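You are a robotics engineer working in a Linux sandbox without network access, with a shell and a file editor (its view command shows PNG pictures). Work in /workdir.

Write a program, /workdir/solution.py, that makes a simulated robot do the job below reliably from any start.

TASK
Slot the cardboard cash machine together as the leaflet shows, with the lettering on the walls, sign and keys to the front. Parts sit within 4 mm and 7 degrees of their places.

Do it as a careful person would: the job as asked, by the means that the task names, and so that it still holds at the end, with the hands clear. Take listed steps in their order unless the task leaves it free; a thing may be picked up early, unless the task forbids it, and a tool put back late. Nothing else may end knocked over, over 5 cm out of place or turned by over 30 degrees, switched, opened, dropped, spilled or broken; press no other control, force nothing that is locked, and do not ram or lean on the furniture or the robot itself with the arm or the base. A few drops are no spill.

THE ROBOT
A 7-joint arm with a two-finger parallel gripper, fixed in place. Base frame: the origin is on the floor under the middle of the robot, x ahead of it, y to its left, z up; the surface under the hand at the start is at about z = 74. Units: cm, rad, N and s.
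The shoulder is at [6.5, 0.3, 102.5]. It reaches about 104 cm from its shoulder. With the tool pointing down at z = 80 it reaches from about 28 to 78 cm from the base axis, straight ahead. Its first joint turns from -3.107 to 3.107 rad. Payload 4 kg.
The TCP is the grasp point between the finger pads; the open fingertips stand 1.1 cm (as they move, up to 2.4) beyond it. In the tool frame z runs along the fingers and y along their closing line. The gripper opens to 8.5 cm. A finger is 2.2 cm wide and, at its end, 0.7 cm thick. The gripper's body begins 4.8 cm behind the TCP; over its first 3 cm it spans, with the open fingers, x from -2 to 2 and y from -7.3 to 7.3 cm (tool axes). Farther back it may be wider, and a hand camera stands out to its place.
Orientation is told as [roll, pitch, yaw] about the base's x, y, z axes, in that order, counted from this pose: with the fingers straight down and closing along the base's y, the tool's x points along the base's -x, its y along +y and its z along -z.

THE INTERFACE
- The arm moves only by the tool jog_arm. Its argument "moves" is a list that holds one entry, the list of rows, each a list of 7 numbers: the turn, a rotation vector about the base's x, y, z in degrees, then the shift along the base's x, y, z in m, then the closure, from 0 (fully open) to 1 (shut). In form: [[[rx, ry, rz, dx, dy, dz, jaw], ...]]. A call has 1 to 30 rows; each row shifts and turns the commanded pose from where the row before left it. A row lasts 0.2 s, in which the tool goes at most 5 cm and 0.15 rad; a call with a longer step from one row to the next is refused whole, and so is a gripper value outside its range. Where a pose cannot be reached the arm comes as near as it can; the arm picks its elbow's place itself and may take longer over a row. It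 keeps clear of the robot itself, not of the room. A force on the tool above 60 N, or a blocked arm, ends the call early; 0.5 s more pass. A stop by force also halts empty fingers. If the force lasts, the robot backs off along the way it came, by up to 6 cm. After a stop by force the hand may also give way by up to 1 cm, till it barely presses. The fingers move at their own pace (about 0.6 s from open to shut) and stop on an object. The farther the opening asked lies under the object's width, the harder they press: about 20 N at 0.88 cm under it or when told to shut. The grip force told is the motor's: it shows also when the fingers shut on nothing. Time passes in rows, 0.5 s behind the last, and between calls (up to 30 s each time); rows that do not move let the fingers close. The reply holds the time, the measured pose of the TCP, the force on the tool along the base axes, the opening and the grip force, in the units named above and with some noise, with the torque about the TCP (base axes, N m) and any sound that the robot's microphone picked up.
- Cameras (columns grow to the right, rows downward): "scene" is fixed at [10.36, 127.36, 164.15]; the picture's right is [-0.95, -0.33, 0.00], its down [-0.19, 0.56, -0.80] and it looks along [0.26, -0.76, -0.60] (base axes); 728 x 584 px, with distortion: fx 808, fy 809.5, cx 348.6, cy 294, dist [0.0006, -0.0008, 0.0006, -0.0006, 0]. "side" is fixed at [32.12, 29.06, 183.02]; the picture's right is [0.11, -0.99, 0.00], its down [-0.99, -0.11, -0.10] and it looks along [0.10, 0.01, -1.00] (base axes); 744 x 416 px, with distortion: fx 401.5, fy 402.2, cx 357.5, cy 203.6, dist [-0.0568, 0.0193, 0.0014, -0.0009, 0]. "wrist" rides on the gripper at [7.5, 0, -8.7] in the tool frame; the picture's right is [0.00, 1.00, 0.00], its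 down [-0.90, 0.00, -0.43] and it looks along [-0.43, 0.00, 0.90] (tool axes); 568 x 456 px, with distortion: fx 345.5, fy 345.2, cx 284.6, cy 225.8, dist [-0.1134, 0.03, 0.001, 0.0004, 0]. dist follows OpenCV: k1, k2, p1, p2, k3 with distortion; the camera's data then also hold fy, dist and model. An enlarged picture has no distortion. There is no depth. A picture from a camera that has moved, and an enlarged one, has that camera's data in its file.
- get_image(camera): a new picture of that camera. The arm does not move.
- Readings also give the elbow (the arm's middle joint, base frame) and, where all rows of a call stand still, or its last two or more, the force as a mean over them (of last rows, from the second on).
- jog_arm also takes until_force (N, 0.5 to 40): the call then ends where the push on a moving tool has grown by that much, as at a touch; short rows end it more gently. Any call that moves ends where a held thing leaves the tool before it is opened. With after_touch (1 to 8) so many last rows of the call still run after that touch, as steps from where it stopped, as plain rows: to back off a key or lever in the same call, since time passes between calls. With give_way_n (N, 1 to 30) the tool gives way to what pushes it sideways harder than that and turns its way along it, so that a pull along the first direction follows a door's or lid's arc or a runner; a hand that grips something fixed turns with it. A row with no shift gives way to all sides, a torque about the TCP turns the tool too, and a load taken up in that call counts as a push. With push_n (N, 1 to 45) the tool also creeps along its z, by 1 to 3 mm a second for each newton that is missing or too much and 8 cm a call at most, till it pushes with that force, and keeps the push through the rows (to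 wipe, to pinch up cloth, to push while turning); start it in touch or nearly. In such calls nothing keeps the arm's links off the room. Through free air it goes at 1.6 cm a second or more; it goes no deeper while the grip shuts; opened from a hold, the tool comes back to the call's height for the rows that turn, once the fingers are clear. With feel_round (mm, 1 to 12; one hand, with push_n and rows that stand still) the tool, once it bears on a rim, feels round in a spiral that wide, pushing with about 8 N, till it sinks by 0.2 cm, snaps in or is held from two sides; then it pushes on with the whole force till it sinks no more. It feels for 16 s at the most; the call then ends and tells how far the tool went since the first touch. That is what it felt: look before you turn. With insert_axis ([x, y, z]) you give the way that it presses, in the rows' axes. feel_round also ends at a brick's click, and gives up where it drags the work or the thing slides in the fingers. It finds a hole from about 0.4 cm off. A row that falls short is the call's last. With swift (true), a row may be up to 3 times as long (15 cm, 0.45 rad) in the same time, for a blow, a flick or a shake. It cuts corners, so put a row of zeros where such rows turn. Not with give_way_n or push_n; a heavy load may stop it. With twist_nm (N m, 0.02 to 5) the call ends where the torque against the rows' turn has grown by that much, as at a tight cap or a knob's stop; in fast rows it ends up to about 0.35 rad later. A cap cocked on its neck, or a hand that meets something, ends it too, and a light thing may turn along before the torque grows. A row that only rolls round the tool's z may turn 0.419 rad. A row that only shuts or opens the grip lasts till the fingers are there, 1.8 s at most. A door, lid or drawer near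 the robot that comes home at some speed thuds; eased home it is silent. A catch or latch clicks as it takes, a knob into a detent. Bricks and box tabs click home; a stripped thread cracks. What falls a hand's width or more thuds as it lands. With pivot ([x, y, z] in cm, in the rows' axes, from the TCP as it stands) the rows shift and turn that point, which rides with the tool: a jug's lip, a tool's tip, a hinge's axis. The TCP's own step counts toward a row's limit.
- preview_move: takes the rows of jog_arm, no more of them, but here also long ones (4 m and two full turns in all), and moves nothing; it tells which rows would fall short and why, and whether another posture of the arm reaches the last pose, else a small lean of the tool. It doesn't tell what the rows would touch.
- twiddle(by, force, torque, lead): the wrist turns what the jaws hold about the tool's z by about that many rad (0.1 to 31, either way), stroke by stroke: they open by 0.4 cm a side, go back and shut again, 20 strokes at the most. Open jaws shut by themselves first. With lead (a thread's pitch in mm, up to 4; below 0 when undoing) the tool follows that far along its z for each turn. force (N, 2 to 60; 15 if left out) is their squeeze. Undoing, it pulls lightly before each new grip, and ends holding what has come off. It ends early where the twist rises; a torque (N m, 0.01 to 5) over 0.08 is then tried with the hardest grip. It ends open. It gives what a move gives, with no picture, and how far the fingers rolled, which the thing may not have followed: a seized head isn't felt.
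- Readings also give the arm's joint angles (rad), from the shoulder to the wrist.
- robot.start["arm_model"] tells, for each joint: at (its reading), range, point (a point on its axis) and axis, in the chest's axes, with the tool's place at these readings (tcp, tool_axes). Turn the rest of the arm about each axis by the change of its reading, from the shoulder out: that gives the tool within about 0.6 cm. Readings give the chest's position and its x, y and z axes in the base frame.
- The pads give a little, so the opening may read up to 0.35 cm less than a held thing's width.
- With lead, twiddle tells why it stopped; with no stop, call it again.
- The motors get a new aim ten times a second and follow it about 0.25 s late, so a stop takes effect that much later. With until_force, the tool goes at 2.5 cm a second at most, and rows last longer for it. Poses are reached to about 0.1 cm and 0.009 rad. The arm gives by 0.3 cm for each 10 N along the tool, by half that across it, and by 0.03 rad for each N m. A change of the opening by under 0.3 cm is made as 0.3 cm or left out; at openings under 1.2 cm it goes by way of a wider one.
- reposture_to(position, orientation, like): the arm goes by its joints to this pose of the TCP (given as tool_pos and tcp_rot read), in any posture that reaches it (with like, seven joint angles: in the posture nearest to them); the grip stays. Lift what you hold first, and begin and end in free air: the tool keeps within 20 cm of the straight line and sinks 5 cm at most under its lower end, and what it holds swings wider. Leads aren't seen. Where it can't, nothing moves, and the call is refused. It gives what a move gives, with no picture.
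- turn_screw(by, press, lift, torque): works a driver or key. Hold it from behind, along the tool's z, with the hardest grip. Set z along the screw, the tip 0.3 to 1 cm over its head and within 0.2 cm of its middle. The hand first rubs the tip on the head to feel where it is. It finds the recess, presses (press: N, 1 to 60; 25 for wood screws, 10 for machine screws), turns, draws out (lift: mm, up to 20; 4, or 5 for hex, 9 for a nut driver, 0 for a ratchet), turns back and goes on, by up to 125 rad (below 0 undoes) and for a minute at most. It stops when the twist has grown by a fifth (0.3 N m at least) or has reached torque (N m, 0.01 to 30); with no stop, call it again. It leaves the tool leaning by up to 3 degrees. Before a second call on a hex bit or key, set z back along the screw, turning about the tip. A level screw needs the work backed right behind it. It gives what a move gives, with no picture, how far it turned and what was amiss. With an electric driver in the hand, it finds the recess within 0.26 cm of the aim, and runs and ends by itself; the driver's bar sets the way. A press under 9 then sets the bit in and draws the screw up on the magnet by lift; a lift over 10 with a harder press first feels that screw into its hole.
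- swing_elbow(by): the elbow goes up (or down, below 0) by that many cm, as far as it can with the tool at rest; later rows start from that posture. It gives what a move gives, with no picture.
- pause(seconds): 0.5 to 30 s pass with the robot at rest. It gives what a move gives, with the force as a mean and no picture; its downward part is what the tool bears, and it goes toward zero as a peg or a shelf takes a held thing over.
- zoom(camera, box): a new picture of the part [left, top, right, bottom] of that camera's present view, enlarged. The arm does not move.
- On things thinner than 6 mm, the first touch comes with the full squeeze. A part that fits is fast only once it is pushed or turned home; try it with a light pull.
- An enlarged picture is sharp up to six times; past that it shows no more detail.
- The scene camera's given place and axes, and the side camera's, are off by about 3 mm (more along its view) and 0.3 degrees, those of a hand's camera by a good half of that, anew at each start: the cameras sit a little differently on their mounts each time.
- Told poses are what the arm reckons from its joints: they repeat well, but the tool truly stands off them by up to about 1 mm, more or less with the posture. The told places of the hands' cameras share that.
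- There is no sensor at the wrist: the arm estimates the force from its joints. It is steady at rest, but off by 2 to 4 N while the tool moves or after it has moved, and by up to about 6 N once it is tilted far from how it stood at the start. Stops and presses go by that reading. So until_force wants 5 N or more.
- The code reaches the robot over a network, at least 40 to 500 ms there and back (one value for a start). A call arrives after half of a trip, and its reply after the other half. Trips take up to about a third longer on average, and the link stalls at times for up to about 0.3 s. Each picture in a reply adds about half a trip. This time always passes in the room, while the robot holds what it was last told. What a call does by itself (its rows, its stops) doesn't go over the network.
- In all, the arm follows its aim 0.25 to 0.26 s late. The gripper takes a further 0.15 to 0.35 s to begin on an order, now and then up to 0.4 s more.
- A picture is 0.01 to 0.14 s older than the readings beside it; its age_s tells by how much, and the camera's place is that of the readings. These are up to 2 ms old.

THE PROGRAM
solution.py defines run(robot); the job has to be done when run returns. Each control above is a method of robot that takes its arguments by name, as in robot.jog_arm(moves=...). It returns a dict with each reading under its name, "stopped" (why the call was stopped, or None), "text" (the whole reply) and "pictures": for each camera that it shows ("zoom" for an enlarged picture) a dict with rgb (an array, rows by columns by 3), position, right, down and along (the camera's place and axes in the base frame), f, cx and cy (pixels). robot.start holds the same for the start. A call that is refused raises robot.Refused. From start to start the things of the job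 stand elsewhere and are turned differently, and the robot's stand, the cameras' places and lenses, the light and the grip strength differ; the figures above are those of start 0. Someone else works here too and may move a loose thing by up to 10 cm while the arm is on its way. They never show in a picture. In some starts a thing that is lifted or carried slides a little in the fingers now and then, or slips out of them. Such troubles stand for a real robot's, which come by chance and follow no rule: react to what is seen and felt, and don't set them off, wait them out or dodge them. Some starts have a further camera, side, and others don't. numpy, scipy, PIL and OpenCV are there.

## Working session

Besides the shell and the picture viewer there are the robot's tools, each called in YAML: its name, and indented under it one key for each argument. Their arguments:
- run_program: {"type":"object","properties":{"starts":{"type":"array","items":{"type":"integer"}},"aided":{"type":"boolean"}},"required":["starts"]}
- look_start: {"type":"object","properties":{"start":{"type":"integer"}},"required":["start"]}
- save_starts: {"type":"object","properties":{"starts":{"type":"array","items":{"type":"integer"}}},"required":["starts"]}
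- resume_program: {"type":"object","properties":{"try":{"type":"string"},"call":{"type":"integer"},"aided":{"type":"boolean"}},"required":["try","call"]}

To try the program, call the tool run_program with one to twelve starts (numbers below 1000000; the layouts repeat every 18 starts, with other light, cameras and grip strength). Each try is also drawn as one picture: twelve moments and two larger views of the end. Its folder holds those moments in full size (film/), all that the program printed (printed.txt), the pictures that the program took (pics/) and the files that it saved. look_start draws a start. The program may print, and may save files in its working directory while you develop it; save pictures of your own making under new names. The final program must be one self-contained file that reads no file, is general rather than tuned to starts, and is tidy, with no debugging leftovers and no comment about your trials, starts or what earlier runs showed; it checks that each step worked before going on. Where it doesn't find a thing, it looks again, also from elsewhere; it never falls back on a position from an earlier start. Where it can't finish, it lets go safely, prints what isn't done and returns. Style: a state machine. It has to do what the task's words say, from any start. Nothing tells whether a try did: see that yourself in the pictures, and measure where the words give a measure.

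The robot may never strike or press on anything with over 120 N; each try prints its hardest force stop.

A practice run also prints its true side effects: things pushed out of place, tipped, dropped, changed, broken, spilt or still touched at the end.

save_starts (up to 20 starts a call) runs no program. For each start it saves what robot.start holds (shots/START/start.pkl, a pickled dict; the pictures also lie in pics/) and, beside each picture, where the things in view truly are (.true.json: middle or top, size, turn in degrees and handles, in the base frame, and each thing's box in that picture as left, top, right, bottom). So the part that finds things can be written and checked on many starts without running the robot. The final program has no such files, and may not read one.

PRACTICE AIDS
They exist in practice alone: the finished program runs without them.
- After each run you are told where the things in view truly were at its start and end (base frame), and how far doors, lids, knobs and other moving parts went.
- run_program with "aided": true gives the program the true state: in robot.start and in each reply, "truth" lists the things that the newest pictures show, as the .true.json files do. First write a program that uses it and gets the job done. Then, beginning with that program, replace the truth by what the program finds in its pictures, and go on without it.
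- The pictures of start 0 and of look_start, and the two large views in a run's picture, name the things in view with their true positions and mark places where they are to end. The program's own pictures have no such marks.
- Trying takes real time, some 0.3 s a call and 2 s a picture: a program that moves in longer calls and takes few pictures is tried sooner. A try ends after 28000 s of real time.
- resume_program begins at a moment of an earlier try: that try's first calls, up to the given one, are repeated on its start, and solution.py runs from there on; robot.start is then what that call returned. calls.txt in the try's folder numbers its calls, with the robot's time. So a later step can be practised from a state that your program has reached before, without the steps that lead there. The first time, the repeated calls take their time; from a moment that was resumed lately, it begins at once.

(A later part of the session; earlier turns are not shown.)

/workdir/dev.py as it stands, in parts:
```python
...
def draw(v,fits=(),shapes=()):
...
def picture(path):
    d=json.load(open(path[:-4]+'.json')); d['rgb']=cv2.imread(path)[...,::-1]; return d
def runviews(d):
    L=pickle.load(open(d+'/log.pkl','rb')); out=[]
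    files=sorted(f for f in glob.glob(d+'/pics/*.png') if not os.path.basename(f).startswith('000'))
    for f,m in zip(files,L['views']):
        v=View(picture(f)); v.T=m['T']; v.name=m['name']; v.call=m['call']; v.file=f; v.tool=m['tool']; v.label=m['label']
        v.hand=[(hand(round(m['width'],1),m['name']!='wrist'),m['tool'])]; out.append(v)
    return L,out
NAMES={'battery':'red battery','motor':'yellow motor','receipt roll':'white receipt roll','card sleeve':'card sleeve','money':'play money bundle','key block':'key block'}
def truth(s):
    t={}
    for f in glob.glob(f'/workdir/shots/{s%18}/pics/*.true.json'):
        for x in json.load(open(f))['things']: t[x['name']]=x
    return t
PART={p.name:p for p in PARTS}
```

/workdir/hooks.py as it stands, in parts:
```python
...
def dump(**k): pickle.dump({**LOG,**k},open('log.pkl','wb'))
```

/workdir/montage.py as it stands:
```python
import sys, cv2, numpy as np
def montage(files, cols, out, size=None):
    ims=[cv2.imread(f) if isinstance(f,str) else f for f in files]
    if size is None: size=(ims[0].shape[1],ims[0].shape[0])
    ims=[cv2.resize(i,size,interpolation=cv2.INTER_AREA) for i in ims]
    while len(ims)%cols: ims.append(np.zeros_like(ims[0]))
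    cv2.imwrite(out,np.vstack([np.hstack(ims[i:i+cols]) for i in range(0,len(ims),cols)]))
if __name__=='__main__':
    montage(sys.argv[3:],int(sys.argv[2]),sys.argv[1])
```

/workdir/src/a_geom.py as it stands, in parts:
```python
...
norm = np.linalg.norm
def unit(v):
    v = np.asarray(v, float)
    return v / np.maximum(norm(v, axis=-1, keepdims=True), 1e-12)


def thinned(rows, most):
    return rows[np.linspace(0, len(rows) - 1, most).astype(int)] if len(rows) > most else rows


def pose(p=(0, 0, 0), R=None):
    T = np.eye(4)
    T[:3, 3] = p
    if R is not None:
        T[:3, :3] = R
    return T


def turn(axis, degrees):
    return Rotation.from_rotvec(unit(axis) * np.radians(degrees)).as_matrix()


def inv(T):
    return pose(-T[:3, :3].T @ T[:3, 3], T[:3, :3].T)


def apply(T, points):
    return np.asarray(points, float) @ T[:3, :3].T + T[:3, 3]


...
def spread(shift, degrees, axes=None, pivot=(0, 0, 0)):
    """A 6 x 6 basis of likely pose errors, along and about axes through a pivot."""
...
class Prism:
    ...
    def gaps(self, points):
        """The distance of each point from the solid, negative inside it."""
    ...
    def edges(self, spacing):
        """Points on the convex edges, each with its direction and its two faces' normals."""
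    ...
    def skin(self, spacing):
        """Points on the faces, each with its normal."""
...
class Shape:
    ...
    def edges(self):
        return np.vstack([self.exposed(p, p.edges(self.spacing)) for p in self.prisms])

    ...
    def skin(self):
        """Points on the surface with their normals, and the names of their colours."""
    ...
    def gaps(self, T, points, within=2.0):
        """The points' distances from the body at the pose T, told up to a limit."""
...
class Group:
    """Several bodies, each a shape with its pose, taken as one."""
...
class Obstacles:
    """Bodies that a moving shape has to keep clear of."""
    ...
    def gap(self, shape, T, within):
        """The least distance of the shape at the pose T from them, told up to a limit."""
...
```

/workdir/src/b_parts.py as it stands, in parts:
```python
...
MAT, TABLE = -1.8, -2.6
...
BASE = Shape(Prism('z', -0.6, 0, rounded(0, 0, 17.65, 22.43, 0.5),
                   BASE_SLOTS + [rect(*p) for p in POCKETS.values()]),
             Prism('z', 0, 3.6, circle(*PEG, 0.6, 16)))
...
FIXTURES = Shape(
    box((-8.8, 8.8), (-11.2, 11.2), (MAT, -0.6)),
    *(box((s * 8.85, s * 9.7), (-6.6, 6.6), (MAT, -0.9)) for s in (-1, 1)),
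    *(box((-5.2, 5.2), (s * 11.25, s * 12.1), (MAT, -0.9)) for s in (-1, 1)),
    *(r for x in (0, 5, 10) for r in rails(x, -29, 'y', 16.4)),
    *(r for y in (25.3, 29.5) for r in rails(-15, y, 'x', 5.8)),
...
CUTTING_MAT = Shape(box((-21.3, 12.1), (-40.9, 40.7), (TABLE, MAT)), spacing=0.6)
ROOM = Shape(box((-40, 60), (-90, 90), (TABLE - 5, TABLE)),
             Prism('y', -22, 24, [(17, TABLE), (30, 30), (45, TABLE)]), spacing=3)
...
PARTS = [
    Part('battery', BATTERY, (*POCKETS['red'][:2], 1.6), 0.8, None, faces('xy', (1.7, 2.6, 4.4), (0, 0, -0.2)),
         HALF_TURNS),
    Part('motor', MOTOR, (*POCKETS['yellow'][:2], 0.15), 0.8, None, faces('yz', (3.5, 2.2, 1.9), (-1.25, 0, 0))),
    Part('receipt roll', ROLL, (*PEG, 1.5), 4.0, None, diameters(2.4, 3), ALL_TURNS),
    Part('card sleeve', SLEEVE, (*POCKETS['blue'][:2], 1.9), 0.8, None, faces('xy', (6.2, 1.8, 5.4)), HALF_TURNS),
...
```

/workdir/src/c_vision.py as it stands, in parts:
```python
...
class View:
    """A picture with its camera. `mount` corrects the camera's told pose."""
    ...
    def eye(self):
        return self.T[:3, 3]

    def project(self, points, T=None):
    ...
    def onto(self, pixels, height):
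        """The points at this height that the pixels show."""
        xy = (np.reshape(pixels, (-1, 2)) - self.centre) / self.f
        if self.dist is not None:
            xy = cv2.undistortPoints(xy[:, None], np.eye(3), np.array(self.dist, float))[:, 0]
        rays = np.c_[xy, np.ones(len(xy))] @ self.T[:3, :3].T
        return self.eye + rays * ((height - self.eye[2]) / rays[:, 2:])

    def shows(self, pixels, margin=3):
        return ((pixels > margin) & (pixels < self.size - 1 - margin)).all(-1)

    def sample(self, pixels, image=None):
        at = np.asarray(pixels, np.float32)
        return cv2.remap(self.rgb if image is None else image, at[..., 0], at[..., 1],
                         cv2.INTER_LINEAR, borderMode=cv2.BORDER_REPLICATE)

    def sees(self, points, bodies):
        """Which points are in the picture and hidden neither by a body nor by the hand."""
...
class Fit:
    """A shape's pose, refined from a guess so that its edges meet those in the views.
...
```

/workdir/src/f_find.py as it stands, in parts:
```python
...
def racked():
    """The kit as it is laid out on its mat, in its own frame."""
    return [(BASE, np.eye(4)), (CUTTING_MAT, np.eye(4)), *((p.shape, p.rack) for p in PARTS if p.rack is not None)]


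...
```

```bash
cd /workdir && cat >> src/f_find.py <<'E'


# Ranges of log(red / green), log(blue / green) and log(brightness), counted from the mat's colour.
COLOURS = {
    'red': ((0.6, 9), (-0.55, 0.25), (-1.3, 9)),
    'yellow': ((0.15, 0.55), (-9, -0.72), (-0.8, 9)),
    'green': ((-0.4, 0.14), (-9, -0.75), (-0.3, 9)),
    'mint': ((-0.05, 0.17), (-0.65, -0.3), (-0.9, 9)),
    'blue': ((-9, -0.1), (-0.1, 0.4), (0.0, 9)),
    'purple': ((0.25, 0.9), (0.1, 9), (-1.2, 9)),
    'orange': ((0.45, 1.1), (-1.1, -0.45), (-0.9, 9)),
    'card': ((0.22, 0.62), (-0.85, -0.36), (-1.3, 9)),
    'white': ((0.06, 0.33), (-0.38, -0.12), (-0.5, 9)),
}


class Tints:
    """How well each pixel of a view goes with each colour, from -1 to 1."""

    def __init__(self, view, kit, bodies):
        self.view = view
        logs = np.log(view.rgb + 8)
        tone = np.stack([logs[..., 0] - logs[..., 1], logs[..., 2] - logs[..., 1], logs.max(2)], -1)
        ground = apply(kit, grid(CUTTING_MAT.low, CUTTING_MAT.high, 1.0, MAT))
        pixels = view.project(ground)[view.sees(ground, bodies)]
        mat = view.sample(pixels[None], tone)[0] if len(pixels) else np.zeros((0, 3))
        mat = mat[mat[:, 1] - mat[:, 0] > 0.15]
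        self.tone = tone - (np.median(mat, 0) if len(mat) > 10 else (-0.14, 0.17, 4.8))
        self.per_cm = view.f[0] / norm(view.onto(view.size / 2, kit[2, 3] + MAT) - view.eye)
        self.maps = {}

    def of(self, colour):
        if colour not in self.maps:
            fits = np.full(self.tone.shape[:2], 0.0)
            if colour in COLOURS:
                low, high = np.array(COLOURS[colour]).T
                fits = (np.minimum(self.tone - low, high - self.tone).min(2) / 0.04).clip(-1, 1)
            if colour == 'white':
                fits = np.minimum(fits, self.standing_out())
            self.maps[colour] = fits.astype(np.float32)
        return self.maps[colour]

    def standing_out(self):
        """How much brighter each pixel is than any long stretch of the picture that it lies in."""
        light = self.tone[..., 2].astype(np.float32)
        small = cv2.resize(light, None, fx=4 / self.per_cm, fy=4 / self.per_cm, interpolation=cv2.INTER_AREA)
        ground = np.full_like(small, -9)
        for a in np.radians(np.arange(0, 180, 15)):
            dx, dy = round(14 * np.cos(a)), round(14 * np.sin(a))
            line = cv2.line(np.zeros((29, 29), np.uint8), (14 - dx, 14 - dy), (14 + dx, 14 + dy), 1)
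            ground = np.maximum(ground, cv2.morphologyEx(small, cv2.MORPH_OPEN, line))
        return ((light - cv2.resize(ground, light.shape[::-1]) - 0.05) / 0.08).clip(-0.1, 1)

    def match(self, shape, poses):
        """For each pose: the share of the shape's skin that shows its colour, less the share that does not."""
        rows, colours = shape.skin
        chosen = thinned(np.flatnonzero(colours != 'any'), 220)
        (points, normals), colours = rows[chosen].transpose(1, 0, 2), colours[chosen]
        R, p = poses[:, :3, :3], poses[:, :3, 3]
        facing = (np.einsum('nij,ni->nj', R, unit(self.view.eye - p)) @ normals.T).clip(0)
        pixels = self.view.project(points @ R.transpose(0, 2, 1) + p[:, None])
        facing *= self.view.shows(pixels) * np.where(np.isin(colours, ('green', 'blue')), 3, 1)
        return sum((self.view.sample(pixels[:, colours == c], self.of(c)) * facing[:, colours == c]).sum(1)
                   for c in set(colours)) * 4 / len(points)


def grid(low, high, spacing, z):
    x, y = np.meshgrid(*(np.arange(low[i], high[i], spacing) for i in (0, 1)))
    return np.c_[x.ravel(), y.ravel(), np.full(x.size, z)]


ATTITUDES = [np.eye(3), turn(Y, 90), turn(X, 90), turn(Y, -90), turn(X, -90), turn(X, 180)]


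def ground_under(points):
    on_mat = ((points > CUTTING_MAT.low) & (points < CUTTING_MAT.high))[..., :2].all(-1)
    return np.where(on_mat, MAT, TABLE)


def resting(shape, poses):
    """The poses, in the kit's frame, raised or lowered till the shape touches the mat or the table."""
    points = thinned(shape.edges[:, 0], 240) @ poses[:, :3, :3].transpose(0, 2, 1) + poses[:, None, :3, 3]
    poses = poses.copy()
    poses[:, 2, 3] += (ground_under(points) - points[..., 2]).max(1)
    return poses


def spots(part, tints, kit, bodies):
    """Places on the table that show the part's telling colour in the views, the likeliest first."""
    colours = set(part.shape.skin[1])
    colour = next(c for c in COLOURS if c in colours)
    layers = [grid(CUTTING_MAT.low - 14, CUTTING_MAT.high + 14, 0.6, z) for z in np.arange(-1.4, 4, 1.0)]
    points = apply(kit, np.vstack(layers))
    total, seen = np.zeros(len(points)), np.zeros(len(points))
    for t in tints:
        fits = t.of(colour).clip(0)
        peak = cv2.GaussianBlur(fits, (0, 0), 0.5 * t.per_cm) - cv2.blur(fits, (int(12 * t.per_cm),) * 2)
        pixels = t.view.project(points)
        shown = t.view.shows(pixels)
        total[shown] += peak[tuple(pixels[shown].astype(int).T[::-1])]
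        seen += shown
    worth = total / (seen + 0.7)
    order = np.argsort(-worth)[:6000]
    points = points[order[worth[order] > 0.08]]
    for shape, T in bodies:
        points = points[shape.gaps(T, points) > 0.7] if shape not in (ROOM, CUTTING_MAT) else points
    found = []
    while len(points) and len(found) < 4:
        found.append(apply(inv(kit), points[0]))
        points = points[norm(points[:, :2] - points[0, :2], axis=1) > 3]
    return found


def guesses(shape, spot, tints, kit):
    """Poses near a spot in which the shape rests and best covers its colours."""
    rng = np.random.default_rng(0)

    def scattered(poses, shift, lean, twist):
        n = len(poses)
        R = Rotation.from_rotvec(rng.normal(size=(n, 3)) * np.radians([lean, lean, twist])).as_matrix()
        poses = poses.copy()
        poses[:, :3, :3] = R @ poses[:, :3, :3]
        poses[:, :2, 3] += rng.normal(size=(n, 2)) * shift
        return poses

    def best(poses, count):
        poses = resting(shape, poses)
        score = sum(t.match(shape, kit @ poses).clip(0) for t in tints)
        order = np.argsort(-score)[:count]
        return score[order[0]], poses[order]

    size = norm(shape.high - shape.low)
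    tried = [best(scattered(np.tile(pose(spot, R), (500, 1, 1)), size / 6, 0, 360), 12) for R in ATTITUDES]
    found = []
    for _, poses in [tried[0], *sorted(tried[1:], key=lambda t: -t[0])[:2]]:
        for shift, lean, twist in ((0.6, 6, 14), (0.3, 5, 7), (0.15, 3, 4)):
            score, poses = best(np.vstack([poses, scattered(np.repeat(poses, 25, 0), shift, lean, twist)]), 12)
        found.append((score, kit @ poses[0]))
    return found


def likeness(shape, fit, tints):
    """How well a fitted shape agrees with the pictures, in its edges and in its colours: 1 at best."""
    matches = sorted(t.match(shape, fit.T[None])[0] for t in tints)
    return fit.support * np.clip(0.3 + np.mean(matches[-2:]), 0, 1)


def search(part, tints, kit, bodies):
    """The best fit of a part that lies anywhere on or near the mat, with its likeness."""
    views, found = [t.view for t in tints], [(0.0, None)]
    for spot in spots(part, tints, kit, bodies):
        tried = guesses(part.shape, spot, tints, kit)
        for score, T in tried:
            if score > 0.75 * max(s for s, _ in tried):
                rough = Fit(part.shape, T, spread(0.25, 6), views, bodies, 120)
                fit = Fit(part.shape, rough.T, spread(0.1, 3), views, bodies, 120)
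                found.append((likeness(part.shape, fit, tints), fit))
        if max(f[0] for f in found) > 0.75:
            break
    return max(found, key=lambda f: f[0])
E
cat > t9.py <<'E'
from dev import *
import sys
res={}
for s in map(int,sys.argv[1:]):
    L,vs=runviews(f'runs/011_start{s}'); K=L['kit']; t=truth(s)
    bodies=[(sh,K) for sh in (ROOM,CUTTING_MAT,FIXTURES,BASE)]+[(p.shape,K@p.rack) for p in PARTS if p.rack is not None]
    s0=View(picture(f'runs/011_start{s}/pics/000_scene.png'))
    f=Fit(Group(racked()),K,spread(0.4,0.3,pivot=apply(inv(K),s0.eye)),[s0]+vs[8:],most=500)
    for v in vs[8:]: v.T=K@inv(f.T)@v.T
    use=vs[5:8]+vs[9:]
    tints=[Tints(v,K,bodies) for v in use]; fits=[]
    for n,tn in NAMES.items():
        t0=time.time(); sc,fit=search(PART[n],tints,K,bodies)
        if fit is None: print(s,n,'NONE'); continue
        fits.append(fit); R=fit.T[:3,:3]; res[s,n]=inv(K)@fit.T
        tt=t.get(tn,dict(centre=(0,0,0),yaw=0,tilt=0))
        print(s,f'{n:13s} {sc:.2f} sup {fit.support:.2f}',(fit.T[:3,3]-tt['centre']).round(1),'yaw',round(np.degrees(np.arctan2(R[1,0],R[0,0]))-(0 if n=='motor' else 90)),tt['yaw'],'tilt',round(np.degrees(np.arccos(R[2,2]))),tt['tilt'],f'{time.time()-t0:.1f}s')
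    montage([draw(v,fits) for v in use],3,f'v/loose{s}.png',(568,456))
pickle.dump(res,open(f'v/loose_{sys.argv[1]}.pkl','wb'))
E
export OMP_NUM_THREADS=1; (python t9.py 0 1 3 7 8 10 > v/o1.txt 2>&1 & python t9.py 11 12 13 14 16 17 > v/o2.txt 2>&1; wait); cat v/o1.txt v/o2.txt
```

```text
0 battery       0.73 sup 0.97 [ 0.  -0.2 -0.2] yaw -122 -123.0 tilt 1 0 3.1s
0 motor         0.65 sup 0.92 [ 0.  -0.2 -0.1] yaw 2 2.0 tilt 91 0 3.5s
0 receipt roll  0.98 sup 0.98 [ 0.  -0.2 -0.1] yaw -6 -178.0 tilt 0 0 1.2s
0 card sleeve   0.96 sup 0.96 [ 0.  -0.1 -0.1] yaw -120 61.0 tilt 0 0 1.0s
0 money         0.99 sup 0.99 [ 0.  -0.2 -0.1] yaw -243 117.0 tilt 0 0 1.0s
0 key block     0.93 sup 0.93 [ 0.  -0.2 -0.1] yaw -103 -102.0 tilt 18 18 1.0s
1 battery       0.86 sup 0.94 [0.  0.  0.3] yaw -52 25.0 tilt 91 90 0.9s
1 motor         0.70 sup 0.93 [ 0.  -0.1  0.1] yaw 36 36.0 tilt 1 0 4.5s
1 receipt roll  0.83 sup 0.98 [ 0.  -0.1  0.2] yaw -142 62.0 tilt 179 0 1.2s
1 card sleeve   0.91 sup 0.94 [-0.  -0.1  0.1] yaw -270 -90.0 tilt 1 0 1.7s
1 money         0.99 sup 0.99 [ 0.  -0.1  0.1] yaw -268 -88.0 tilt 179 0 0.9s
1 key block     0.88 sup 0.88 [ 0.1 -0.2  0.2] yaw -13 167.0 tilt 178 0 1.0s
3 battery       0.41 sup 0.97 [-0.1  0.1 -0. ] yaw -139 39.0 tilt 1 0 2.9s
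3 motor         0.78 sup 0.96 [-0.   0.2 -0.1] yaw -131 -131.0 tilt 164 19 1.9s
3 receipt roll  0.81 sup 0.98 [-0.   0.1 -0.1] yaw -88 -84.0 tilt 1 0 0.9s
3 card sleeve   0.96 sup 0.96 [-0.1  0.1  0.1] yaw 34 -146.0 tilt 2 0 1.0s
3 money         0.88 sup 0.88 [-0.1  0.2  0.2] yaw -180 0.0 tilt 178 0 0.8s
3 key block     0.92 sup 0.92 [-0.   0.2 -0.1] yaw -178 2.0 tilt 177 0 0.8s
7 battery       0.62 sup 0.97 [-0.   0.1  0. ] yaw -124 -126.0 tilt 1 0 2.8s
7 motor         0.86 sup 0.93 [-0.1  0.1  0. ] yaw 22 22.0 tilt 179 0 1.1s
7 receipt roll  0.96 sup 0.96 [-0.1  0.   0.1] yaw 2 -88.0 tilt 89 90 1.0s
7 card sleeve   0.99 sup 0.99 [-0.   0.   0.1] yaw -265 95.0 tilt 0 0 0.8s
7 money         1.00 sup 1.00 [-0.1  0.1  0.1] yaw 15 15.0 tilt 0 0 0.9s
7 key block     0.94 sup 0.94 [-0.1  0.1  0.2] yaw -268 93.0 tilt 6 0 0.8s
8 battery       0.52 sup 0.93 [-0.1  0.2  0.1] yaw 90 -90.0 tilt 0 0 2.6s
8 motor         0.84 sup 0.95 [-0.   0.1 -0. ] yaw 0 0.0 tilt 177 0 1.2s
8 receipt roll  0.97 sup 0.97 [-0.1  0.1  0. ] yaw 32 96.0 tilt 87 90 1.0s
8 card sleeve   0.30 sup 0.63 [ 0.8 -0.5  0.4] yaw 2 130.0 tilt 90 0 3.4s
8 money         0.96 sup 0.96 [-0.   0.1  0. ] yaw 87 -93.0 tilt 179 0 0.9s
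8 key block     0.96 sup 0.96 [-0.   0.1  0.2] yaw -80 -80.0 tilt 176 0 1.0s
10 battery       0.52 sup 0.99 [ 0.1 -0.  -0.1] yaw -201 159.0 tilt 1 0 3.0s
10 motor         0.80 sup 0.92 [ 0.3 -0.1 -0.1] yaw 89 88.0 tilt 103 22 1.2s
10 receipt roll  0.91 sup 0.99 [ 0.2  0.  -0. ] yaw -238 -90.0 tilt 179 0 1.2s
10 card sleeve   0.81 sup 0.99 [ 0.2 -0.  -0. ] yaw -256 -76.0 tilt 1 0 0.9s
10 money         1.00 sup 1.00 [ 0.2  0.  -0.1] yaw 0 0.0 tilt 1 0 0.9s
10 key block     0.94 sup 0.94 [ 0.2  0.  -0.1] yaw -37 -37.0 tilt 2 0 0.9s
11 battery       0.59 sup 0.92 [-0.1  0.1 -0.1] yaw -172 10.0 tilt 1 0 3.2s
11 motor         0.58 sup 0.88 [-0.   0.2 -0.2] yaw 59 59.0 tilt 80 17 3.3s
11 receipt roll  0.86 sup 0.95 [-0.   0.2 -0. ] yaw -212 -6.0 tilt 0 0 1.0s
11 card sleeve   0.10 sup 0.27 [ 1.9 -2.9 -0.2] yaw -90 -3.0 tilt 14 13 1.5s
11 money         0.93 sup 0.93 [-0.1  0.2 -0. ] yaw -9 171.0 tilt 0 0 0.9s
11 key block     0.92 sup 0.92 [-0.1  0.2  0. ] yaw -270 -90.0 tilt 179 0 0.9s
12 battery       0.50 sup 0.96 [ 0.2  0.  -0.1] yaw 39 -139.0 tilt 0 0 2.7s
12 motor         0.74 sup 0.86 [ 0.2  0.  -0.1] yaw 166 166.0 tilt 78 0 4.3s
12 receipt roll  0.97 sup 0.97 [ 0.2  0.1 -0. ] yaw -152 -39.0 tilt 180 0 1.0s
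12 card sleeve   0.51 sup 0.98 [ 0.2  0.1 -0.1] yaw -72 108.0 tilt 1 0 2.9s
12 money         0.99 sup 0.99 [ 0.3  0.1 -0. ] yaw -2 -2.0 tilt 14 15 0.8s
12 key block     0.96 sup 0.96 [ 0.2  0.  -0. ] yaw 0 180.0 tilt 179 0 0.9s
13 battery       0.59 sup 0.96 [ 0.2 -0.2  0. ] yaw -243 117.0 tilt 1 0 2.4s
13 motor         0.51 sup 0.68 [-2.4 -0.   0.3] yaw -178 1.0 tilt 100 0 3.2s
13 receipt roll  0.74 sup 0.97 [ 0.1 -0.3  0.1] yaw -173 83.0 tilt 91 90 2.9s
13 card sleeve   0.94 sup 0.97 [ 0.1 -0.1 -0. ] yaw -270 -90.0 tilt 0 0 0.8s
13 money         0.91 sup 0.91 [ 0.1 -0.1 -0. ] yaw -257 -78.0 tilt 2 0 0.9s
13 key block     0.94 sup 0.94 [ 0.2 -0.2 -0. ] yaw -17 163.0 tilt 178 0 0.9s
14 battery       0.61 sup 0.96 [-0.  0. -0.] yaw 52 49.0 tilt 2 0 3.0s
14 motor         0.73 sup 0.94 [ 0.  0. -0.] yaw -16 -15.0 tilt 178 0 3.1s
14 receipt roll  0.99 sup 0.99 [-0.   0.1  0. ] yaw -38 167.0 tilt 180 0 1.0s
14 card sleeve   0.52 sup 1.00 [-0.1  0.1 -0. ] yaw -143 -143.0 tilt 0 0 3.2s
14 money         0.99 sup 0.99 [-0.1  0.1  0.1] yaw -22 -22.0 tilt 1 0 0.8s
14 key block     0.95 sup 0.95 [0.  0.1 0.2] yaw -135 -135.0 tilt 3 0 0.8s
16 battery       0.62 sup 0.95 [ 0.1  0.  -0.1] yaw -80 100.0 tilt 0 0 2.6s
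16 motor         0.77 sup 0.91 [ 0.1  0.1 -0. ] yaw -36 -35.0 tilt 179 0 1.0s
16 receipt roll  1.00 sup 1.00 [0.1 0.1 0. ] yaw -36 -64.0 tilt 180 0 1.1s
16 card sleeve   0.92 sup 0.99 [ 0.1  0.1 -0. ] yaw -147 -147.0 tilt 0 0 0.9s
16 money         0.99 sup 0.99 [0.1 0.1 0. ] yaw -130 50.0 tilt 180 0 0.9s
16 key block     0.92 sup 0.92 [0.1 0.1 0.1] yaw -90 -90.0 tilt 1 0 0.9s
17 battery       0.46 sup 0.97 [-0.1  0.3 -0.2] yaw 20 20.0 tilt 1 0 2.6s
17 motor         0.80 sup 0.95 [ 0.   0.3 -0.1] yaw -155 -155.0 tilt 92 14 1.2s
17 receipt roll  0.68 sup 1.00 [-0.1  0.2 -0.1] yaw -23 151.0 tilt 179 0 3.2s
17 card sleeve   0.59 sup 0.59 [ 4.4  3.5 -1.3] yaw -7 167.0 tilt 81 0 2.7s
17 money         0.99 sup 0.99 [-0.1  0.3  0. ] yaw -182 -1.0 tilt 179 0 0.9s
17 key block     0.94 sup 0.94 [-0.1  0.3  0.1] yaw -90 -90.0 tilt 1 0 0.8s
```

```bash
cd /workdir && python - <<'E'
import cv2,numpy as np
ims=[cv2.imread(f'v/loose{s}.png') for s in (8,11,17,13)]
rows=[np.hstack([i[:260,568:],i[456:,568:1136][100:360]]) for i in ims]
cv2.imwrite('v/a.png',np.vstack(rows))
E
```

```text
(no output)
```

View /workdir/v/a.png

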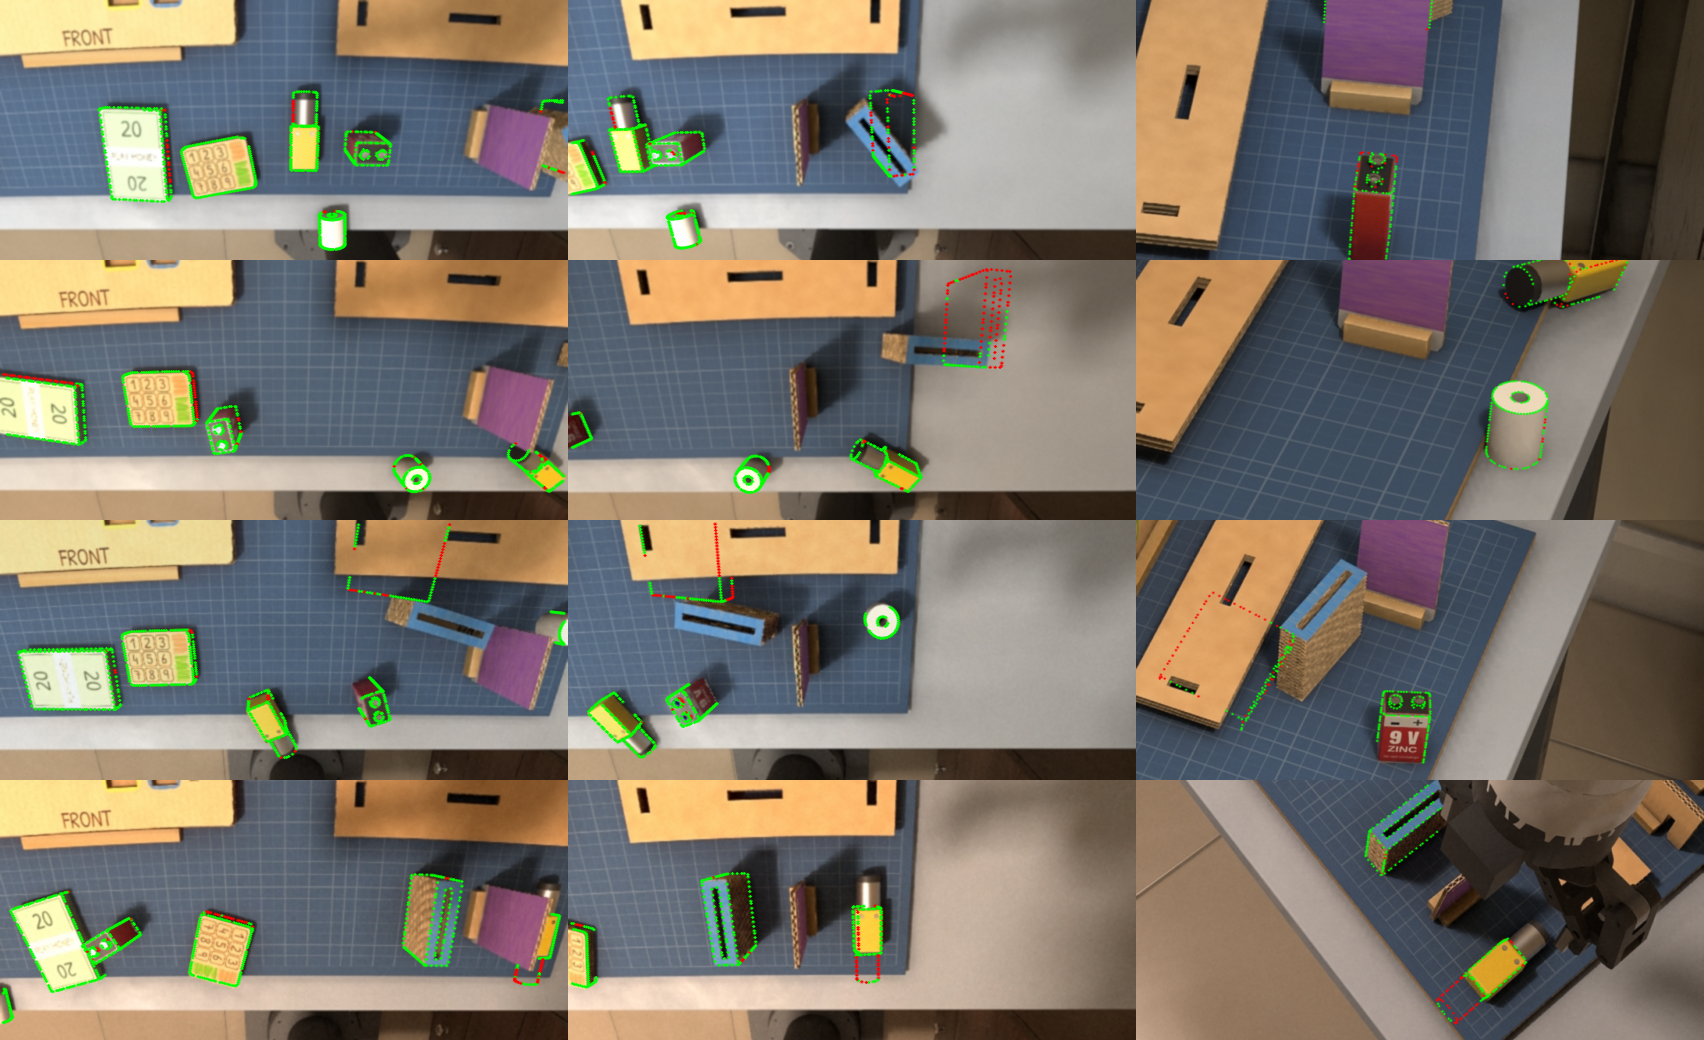

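```bash
cd /workdir && python - <<'E'
s=open('src/f_find.py').read()
i=s.index('def spots(')
s=s[:i]+'''def spots(colour, height, tints, kit, bodies):
    """Free places at a height of the kit's frame that show a colour in the views, the likeliest first."""
    points = apply(kit, grid(CUTTING_MAT.low - 14, CUTTING_MAT.high + 14, 0.5, height))
    total, seen = np.zeros(len(points)), np.zeros(len(points))
    for t in tints:
        fits = t.of(colour).clip(0)
        peak = cv2.GaussianBlur(fits, (0, 0), 0.6 * t.per_cm) - cv2.blur(fits, (int(14 * t.per_cm),) * 2)
        pixels = t.view.project(points)
        shown = t.view.shows(pixels)
        total[shown] += peak[tuple(pixels[shown].astype(int).T[::-1])]
        seen += shown
    worth = total / (seen + 0.7)
    points = points[np.argsort(-worth)[:np.sum(worth > 0.06)]]
    for shape, T in bodies:
        if shape not in (ROOM, CUTTING_MAT):
            points = points[shape.gaps(T, points) > 0.5]
    found = []
    while len(points) and len(found) < 3:
        found.append(apply(inv(kit), points[0]))
        points = points[norm(points - points[0], axis=1) > 3]
    return found


def guesses(shape, attitude, spot, tints, kit):
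    """Resting poses that best cover the shape's colours, with the origin of its attitude near a spot."""
    rng = np.random.default_rng(0)

    def scattered(poses, copies, shift, lean, twist):
        poses = np.repeat(poses, copies, 0)
        turns = rng.normal(size=(len(poses), 3)) * np.radians([lean, lean, twist])
        poses[:, :3, :3] = Rotation.from_rotvec(turns).as_matrix() @ poses[:, :3, :3]
        poses[:, :2, 3] += rng.normal(size=(len(poses), 2)) * shift
        return poses

    found = []
    for heading in range(0, 360, 60):
        poses = (pose(spot, turn(Z, heading)) @ attitude)[None]
        for copies, shift, lean, twist in ((200, 0.9, 3, 20), (15, 0.45, 6, 10), (15, 0.2, 4, 5)):
            poses = resting(shape, np.vstack([poses, scattered(poses, copies, shift, lean, twist)]))
            score = sum(t.match(shape, kit @ poses).clip(0) for t in tints)
            poses = poses[np.argsort(-score)[:8]]
        found.append((score.max(), kit @ poses[0]))
    found.sort(key=lambda f: -f[0])
    return [T for score, T in found[:3] if score > 0.7 * found[0][0]]


def likeness(shape, fit, tints):
    """How well a fitted shape agrees with the views, in its edges and in its colours: about 1 at best."""
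    matches = sorted(t.match(shape, fit.T[None])[0] for t in tints)
    return fit.support * np.interp(np.mean(matches[-2:]), (-0.3, 0.15, 1.5), (0, 0.9, 1.2))


def search(part, tints, kit, bodies):
    """The pose of a part that lies anywhere on or near the mat, or None. Upright is tried first."""
    shape, views, obstacles = part.shape, [t.view for t in tints], Obstacles(bodies)
    rows, colours = shape.skin
    colour = next(c for c in COLOURS if c in colours)
    best, worth = None, 0.55
    for R in ATTITUDES:
        patch = rows[colours == colour, 0] @ R.T
        attitude = pose(-np.r_[patch[:, :2].mean(0), 0], R)
        height = MAT + np.percentile(patch[:, 2], 70) - (shape.corners @ R.T)[:, 2].min()
        for spot in spots(colour, height, tints, kit, bodies):
            for T in guesses(shape, attitude, spot, tints, kit):
                rough = Fit(shape, T, spread(0.25, 6), views, bodies, 120)
                fit = Fit(shape, rough.T, spread(0.1, 3), views, bodies, 120)
                like = likeness(shape, fit, tints)
                if like > worth and obstacles.gap(shape, fit.T, 0.1) > -0.4:
                    best, worth = fit.T, like
            if worth > 0.82:
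                return best
        worth += 0.05 * (best is not None and R is ATTITUDES[0])
    return best
'''
s=s.replace("""    'white': ((0.06, 0.33), (-0.38, -0.12), (-0.5, 9)),
""","""    'white': ((0.06, 0.33), (-0.38, -0.12), (-0.5, 9)),
    'metal': ((0.08, 0.42), (-0.42, -0.04), (-9, 9)),
""").replace("'red': ((0.6, 9)","'red': ((0.52, 9)")
open('src/f_find.py','w').write(s)
E
cat > t9.py <<'E'
from dev import *
import sys
res={}
for s in map(int,sys.argv[1:]):
    L,vs=runviews(f'runs/011_start{s}'); K=L['kit']; t=truth(s)
    bodies=[(sh,K) for sh in (ROOM,CUTTING_MAT,FIXTURES,BASE)]+[(p.shape,K@p.rack) for p in PARTS if p.rack is not None]
    s0=View(picture(f'runs/011_start{s}/pics/000_scene.png'))
    f=Fit(Group(racked()),K,spread(0.4,0.3,pivot=apply(inv(K),s0.eye)),[s0]+vs[8:],most=500)
    for v in vs[8:]: v.T=K@inv(f.T)@v.T
    use=vs[5:8]+vs[9:]
    tints=[Tints(v,K,bodies) for v in use]; fits=[]; line=f'{s}'
    for n,tn in NAMES.items():
        t0=time.time(); T=search(PART[n],tints,K,bodies); t0=time.time()-t0
        if T is None: line+=f' | {n} NONE'; continue
        fit=Fit(PART[n].shape,T,spread(0.05,1),use,bodies); sc=likeness(PART[n].shape,fit,tints)
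        fits.append(fit); R=fit.T[:3,:3]; res[s,n]=inv(K)@fit.T
        tt=t.get(tn,dict(centre=(0,0,0),yaw=0,tilt=0)); m=360 if n in('motor','key block') else 180
        dy=(np.degrees(np.arctan2(R[1,0],R[0,0]))-(0 if n=='motor' else 90)-tt['yaw']+m/2)%m-m/2
        line+=f" | {n[:4]} {sc:.2f} d{norm(fit.T[:3,3]-tt['centre']):.1f} y{dy*(n!='receipt roll'):.0f} t{np.degrees(np.arccos(R[2,2]))-tt['tilt']:.0f} {t0:.0f}s"
    print(line)
    montage([draw(v,fits) for v in use],3,f'v/loose{s}.png',(568,456))
pickle.dump(res,open(f'v/loose_{sys.argv[1]}.pkl','wb'))
E
export OMP_NUM_THREADS=1; (python t9.py 0 1 3 7 8 10 > v/o1.txt 2>&1 & python t9.py 11 12 13 14 16 17 > v/o2.txt 2>&1; wait); cat v/o1.txt v/o2.txt
```

```text
0 | batt 0.94 d0.3 y1 t1 1s | moto 0.94 d0.2 y-0 t1 1s | rece 1.01 d0.2 y0 t0 1s | card 1.02 d0.2 y-0 t0 1s | mone 1.10 d0.2 y0 t0 1s | key  0.99 d0.2 y-1 t-0 1s
1 | batt 0.94 d0.5 y75 t0 2s | moto 0.93 d0.2 y0 t1 1s | rece 0.96 d0.3 y-0 t1 1s | card 0.98 d0.1 y0 t1 1s | mone 1.14 d0.2 y0 t1 1s | key  0.99 d0.3 y-0 t2 1s
3 | batt 0.89 d0.1 y2 t1 1s | moto 0.99 d0.2 y0 t-3 1s | rece 0.98 d0.2 y-0 t1 1s | card 1.00 d0.2 y0 t0 1s | mone 0.97 d0.3 y0 t2 1s | key  1.09 d0.2 y0 t1 1s
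7 | batt 0.93 d0.1 y1 t1 1s | moto 0.97 d0.1 y0 t1 1s | rece 1.00 d0.1 y-0 t-1 3s | card 1.03 d0.1 y-0 t0 1s | mone 1.15 d0.2 y0 t0 1s | key  1.08 d0.3 y-1 t6 1s
8 | batt 0.88 d0.2 y-1 t0 1s | moto 0.99 d0.1 y0 t3 1s | rece 1.04 d0.2 y-0 t-3 3s | card 0.90 d0.2 y-0 t0 1s | mone 1.09 d0.1 y-0 t1 1s | key  1.13 d0.2 y-0 t4 1s
10 | batt 0.93 d0.2 y-0 t1 1s | moto 0.99 d0.3 y0 t-1 1s | rece 0.98 d0.2 y-0 t1 1s | card 0.97 d0.2 y-0 t1 1s | mone 1.14 d0.2 y0 t0 1s | key  1.07 d0.2 y-0 t2 1s
11 | batt 0.87 d0.2 y-1 t2 1s | moto 0.89 d0.2 y-0 t0 1s | rece 0.95 d0.2 y0 t0 1s | card 0.77 d0.2 y1 t0 5s | mone 1.05 d0.2 y0 t0 1s | key  1.08 d0.2 y0 t0 1s
12 | batt 0.92 d0.3 y-1 t1 1s | moto 0.93 d0.3 y0 t2 1s | rece 1.00 d0.2 y0 t0 1s | card 0.90 d0.2 y0 t2 1s | mone 1.11 d0.3 y0 t-1 1s | key  1.03 d0.2 y0 t1 1s
13 | batt 0.92 d0.3 y0 t0 1s | moto 1.01 d0.2 y0 t2 1s | rece 0.91 d0.4 y-0 t7 2s | card 0.99 d0.2 y0 t0 1s | mone 1.01 d0.2 y1 t2 1s | key  1.07 d0.3 y0 t2 1s
14 | batt 0.92 d0.1 y0 t1 1s | moto 0.98 d0.0 y-1 t2 1s | rece 1.02 d0.1 y0 t0 1s | card 0.92 d0.1 y-0 t0 2s | mone 1.11 d0.2 y0 t1 1s | key  1.04 d0.2 y-0 t4 1s
16 | batt 0.92 d0.2 y-1 t1 1s | moto 0.94 d0.2 y-1 t2 1s | rece 1.06 d0.1 y-0 t0 1s | card 0.99 d0.1 y-0 t0 1s | mone 1.11 d0.1 y0 t0 1s | key  0.99 d0.1 y0 t1 1s
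17 | batt 0.90 d0.4 y-0 t1 1s | moto 0.99 d0.3 y0 t-0 1s | rece 0.94 d0.3 y0 t1 1s | card 0.99 d0.3 y0 t0 1s | mone 1.13 d0.3 y-1 t1 1s | key  1.10 d0.3 y0 t3 1s
```

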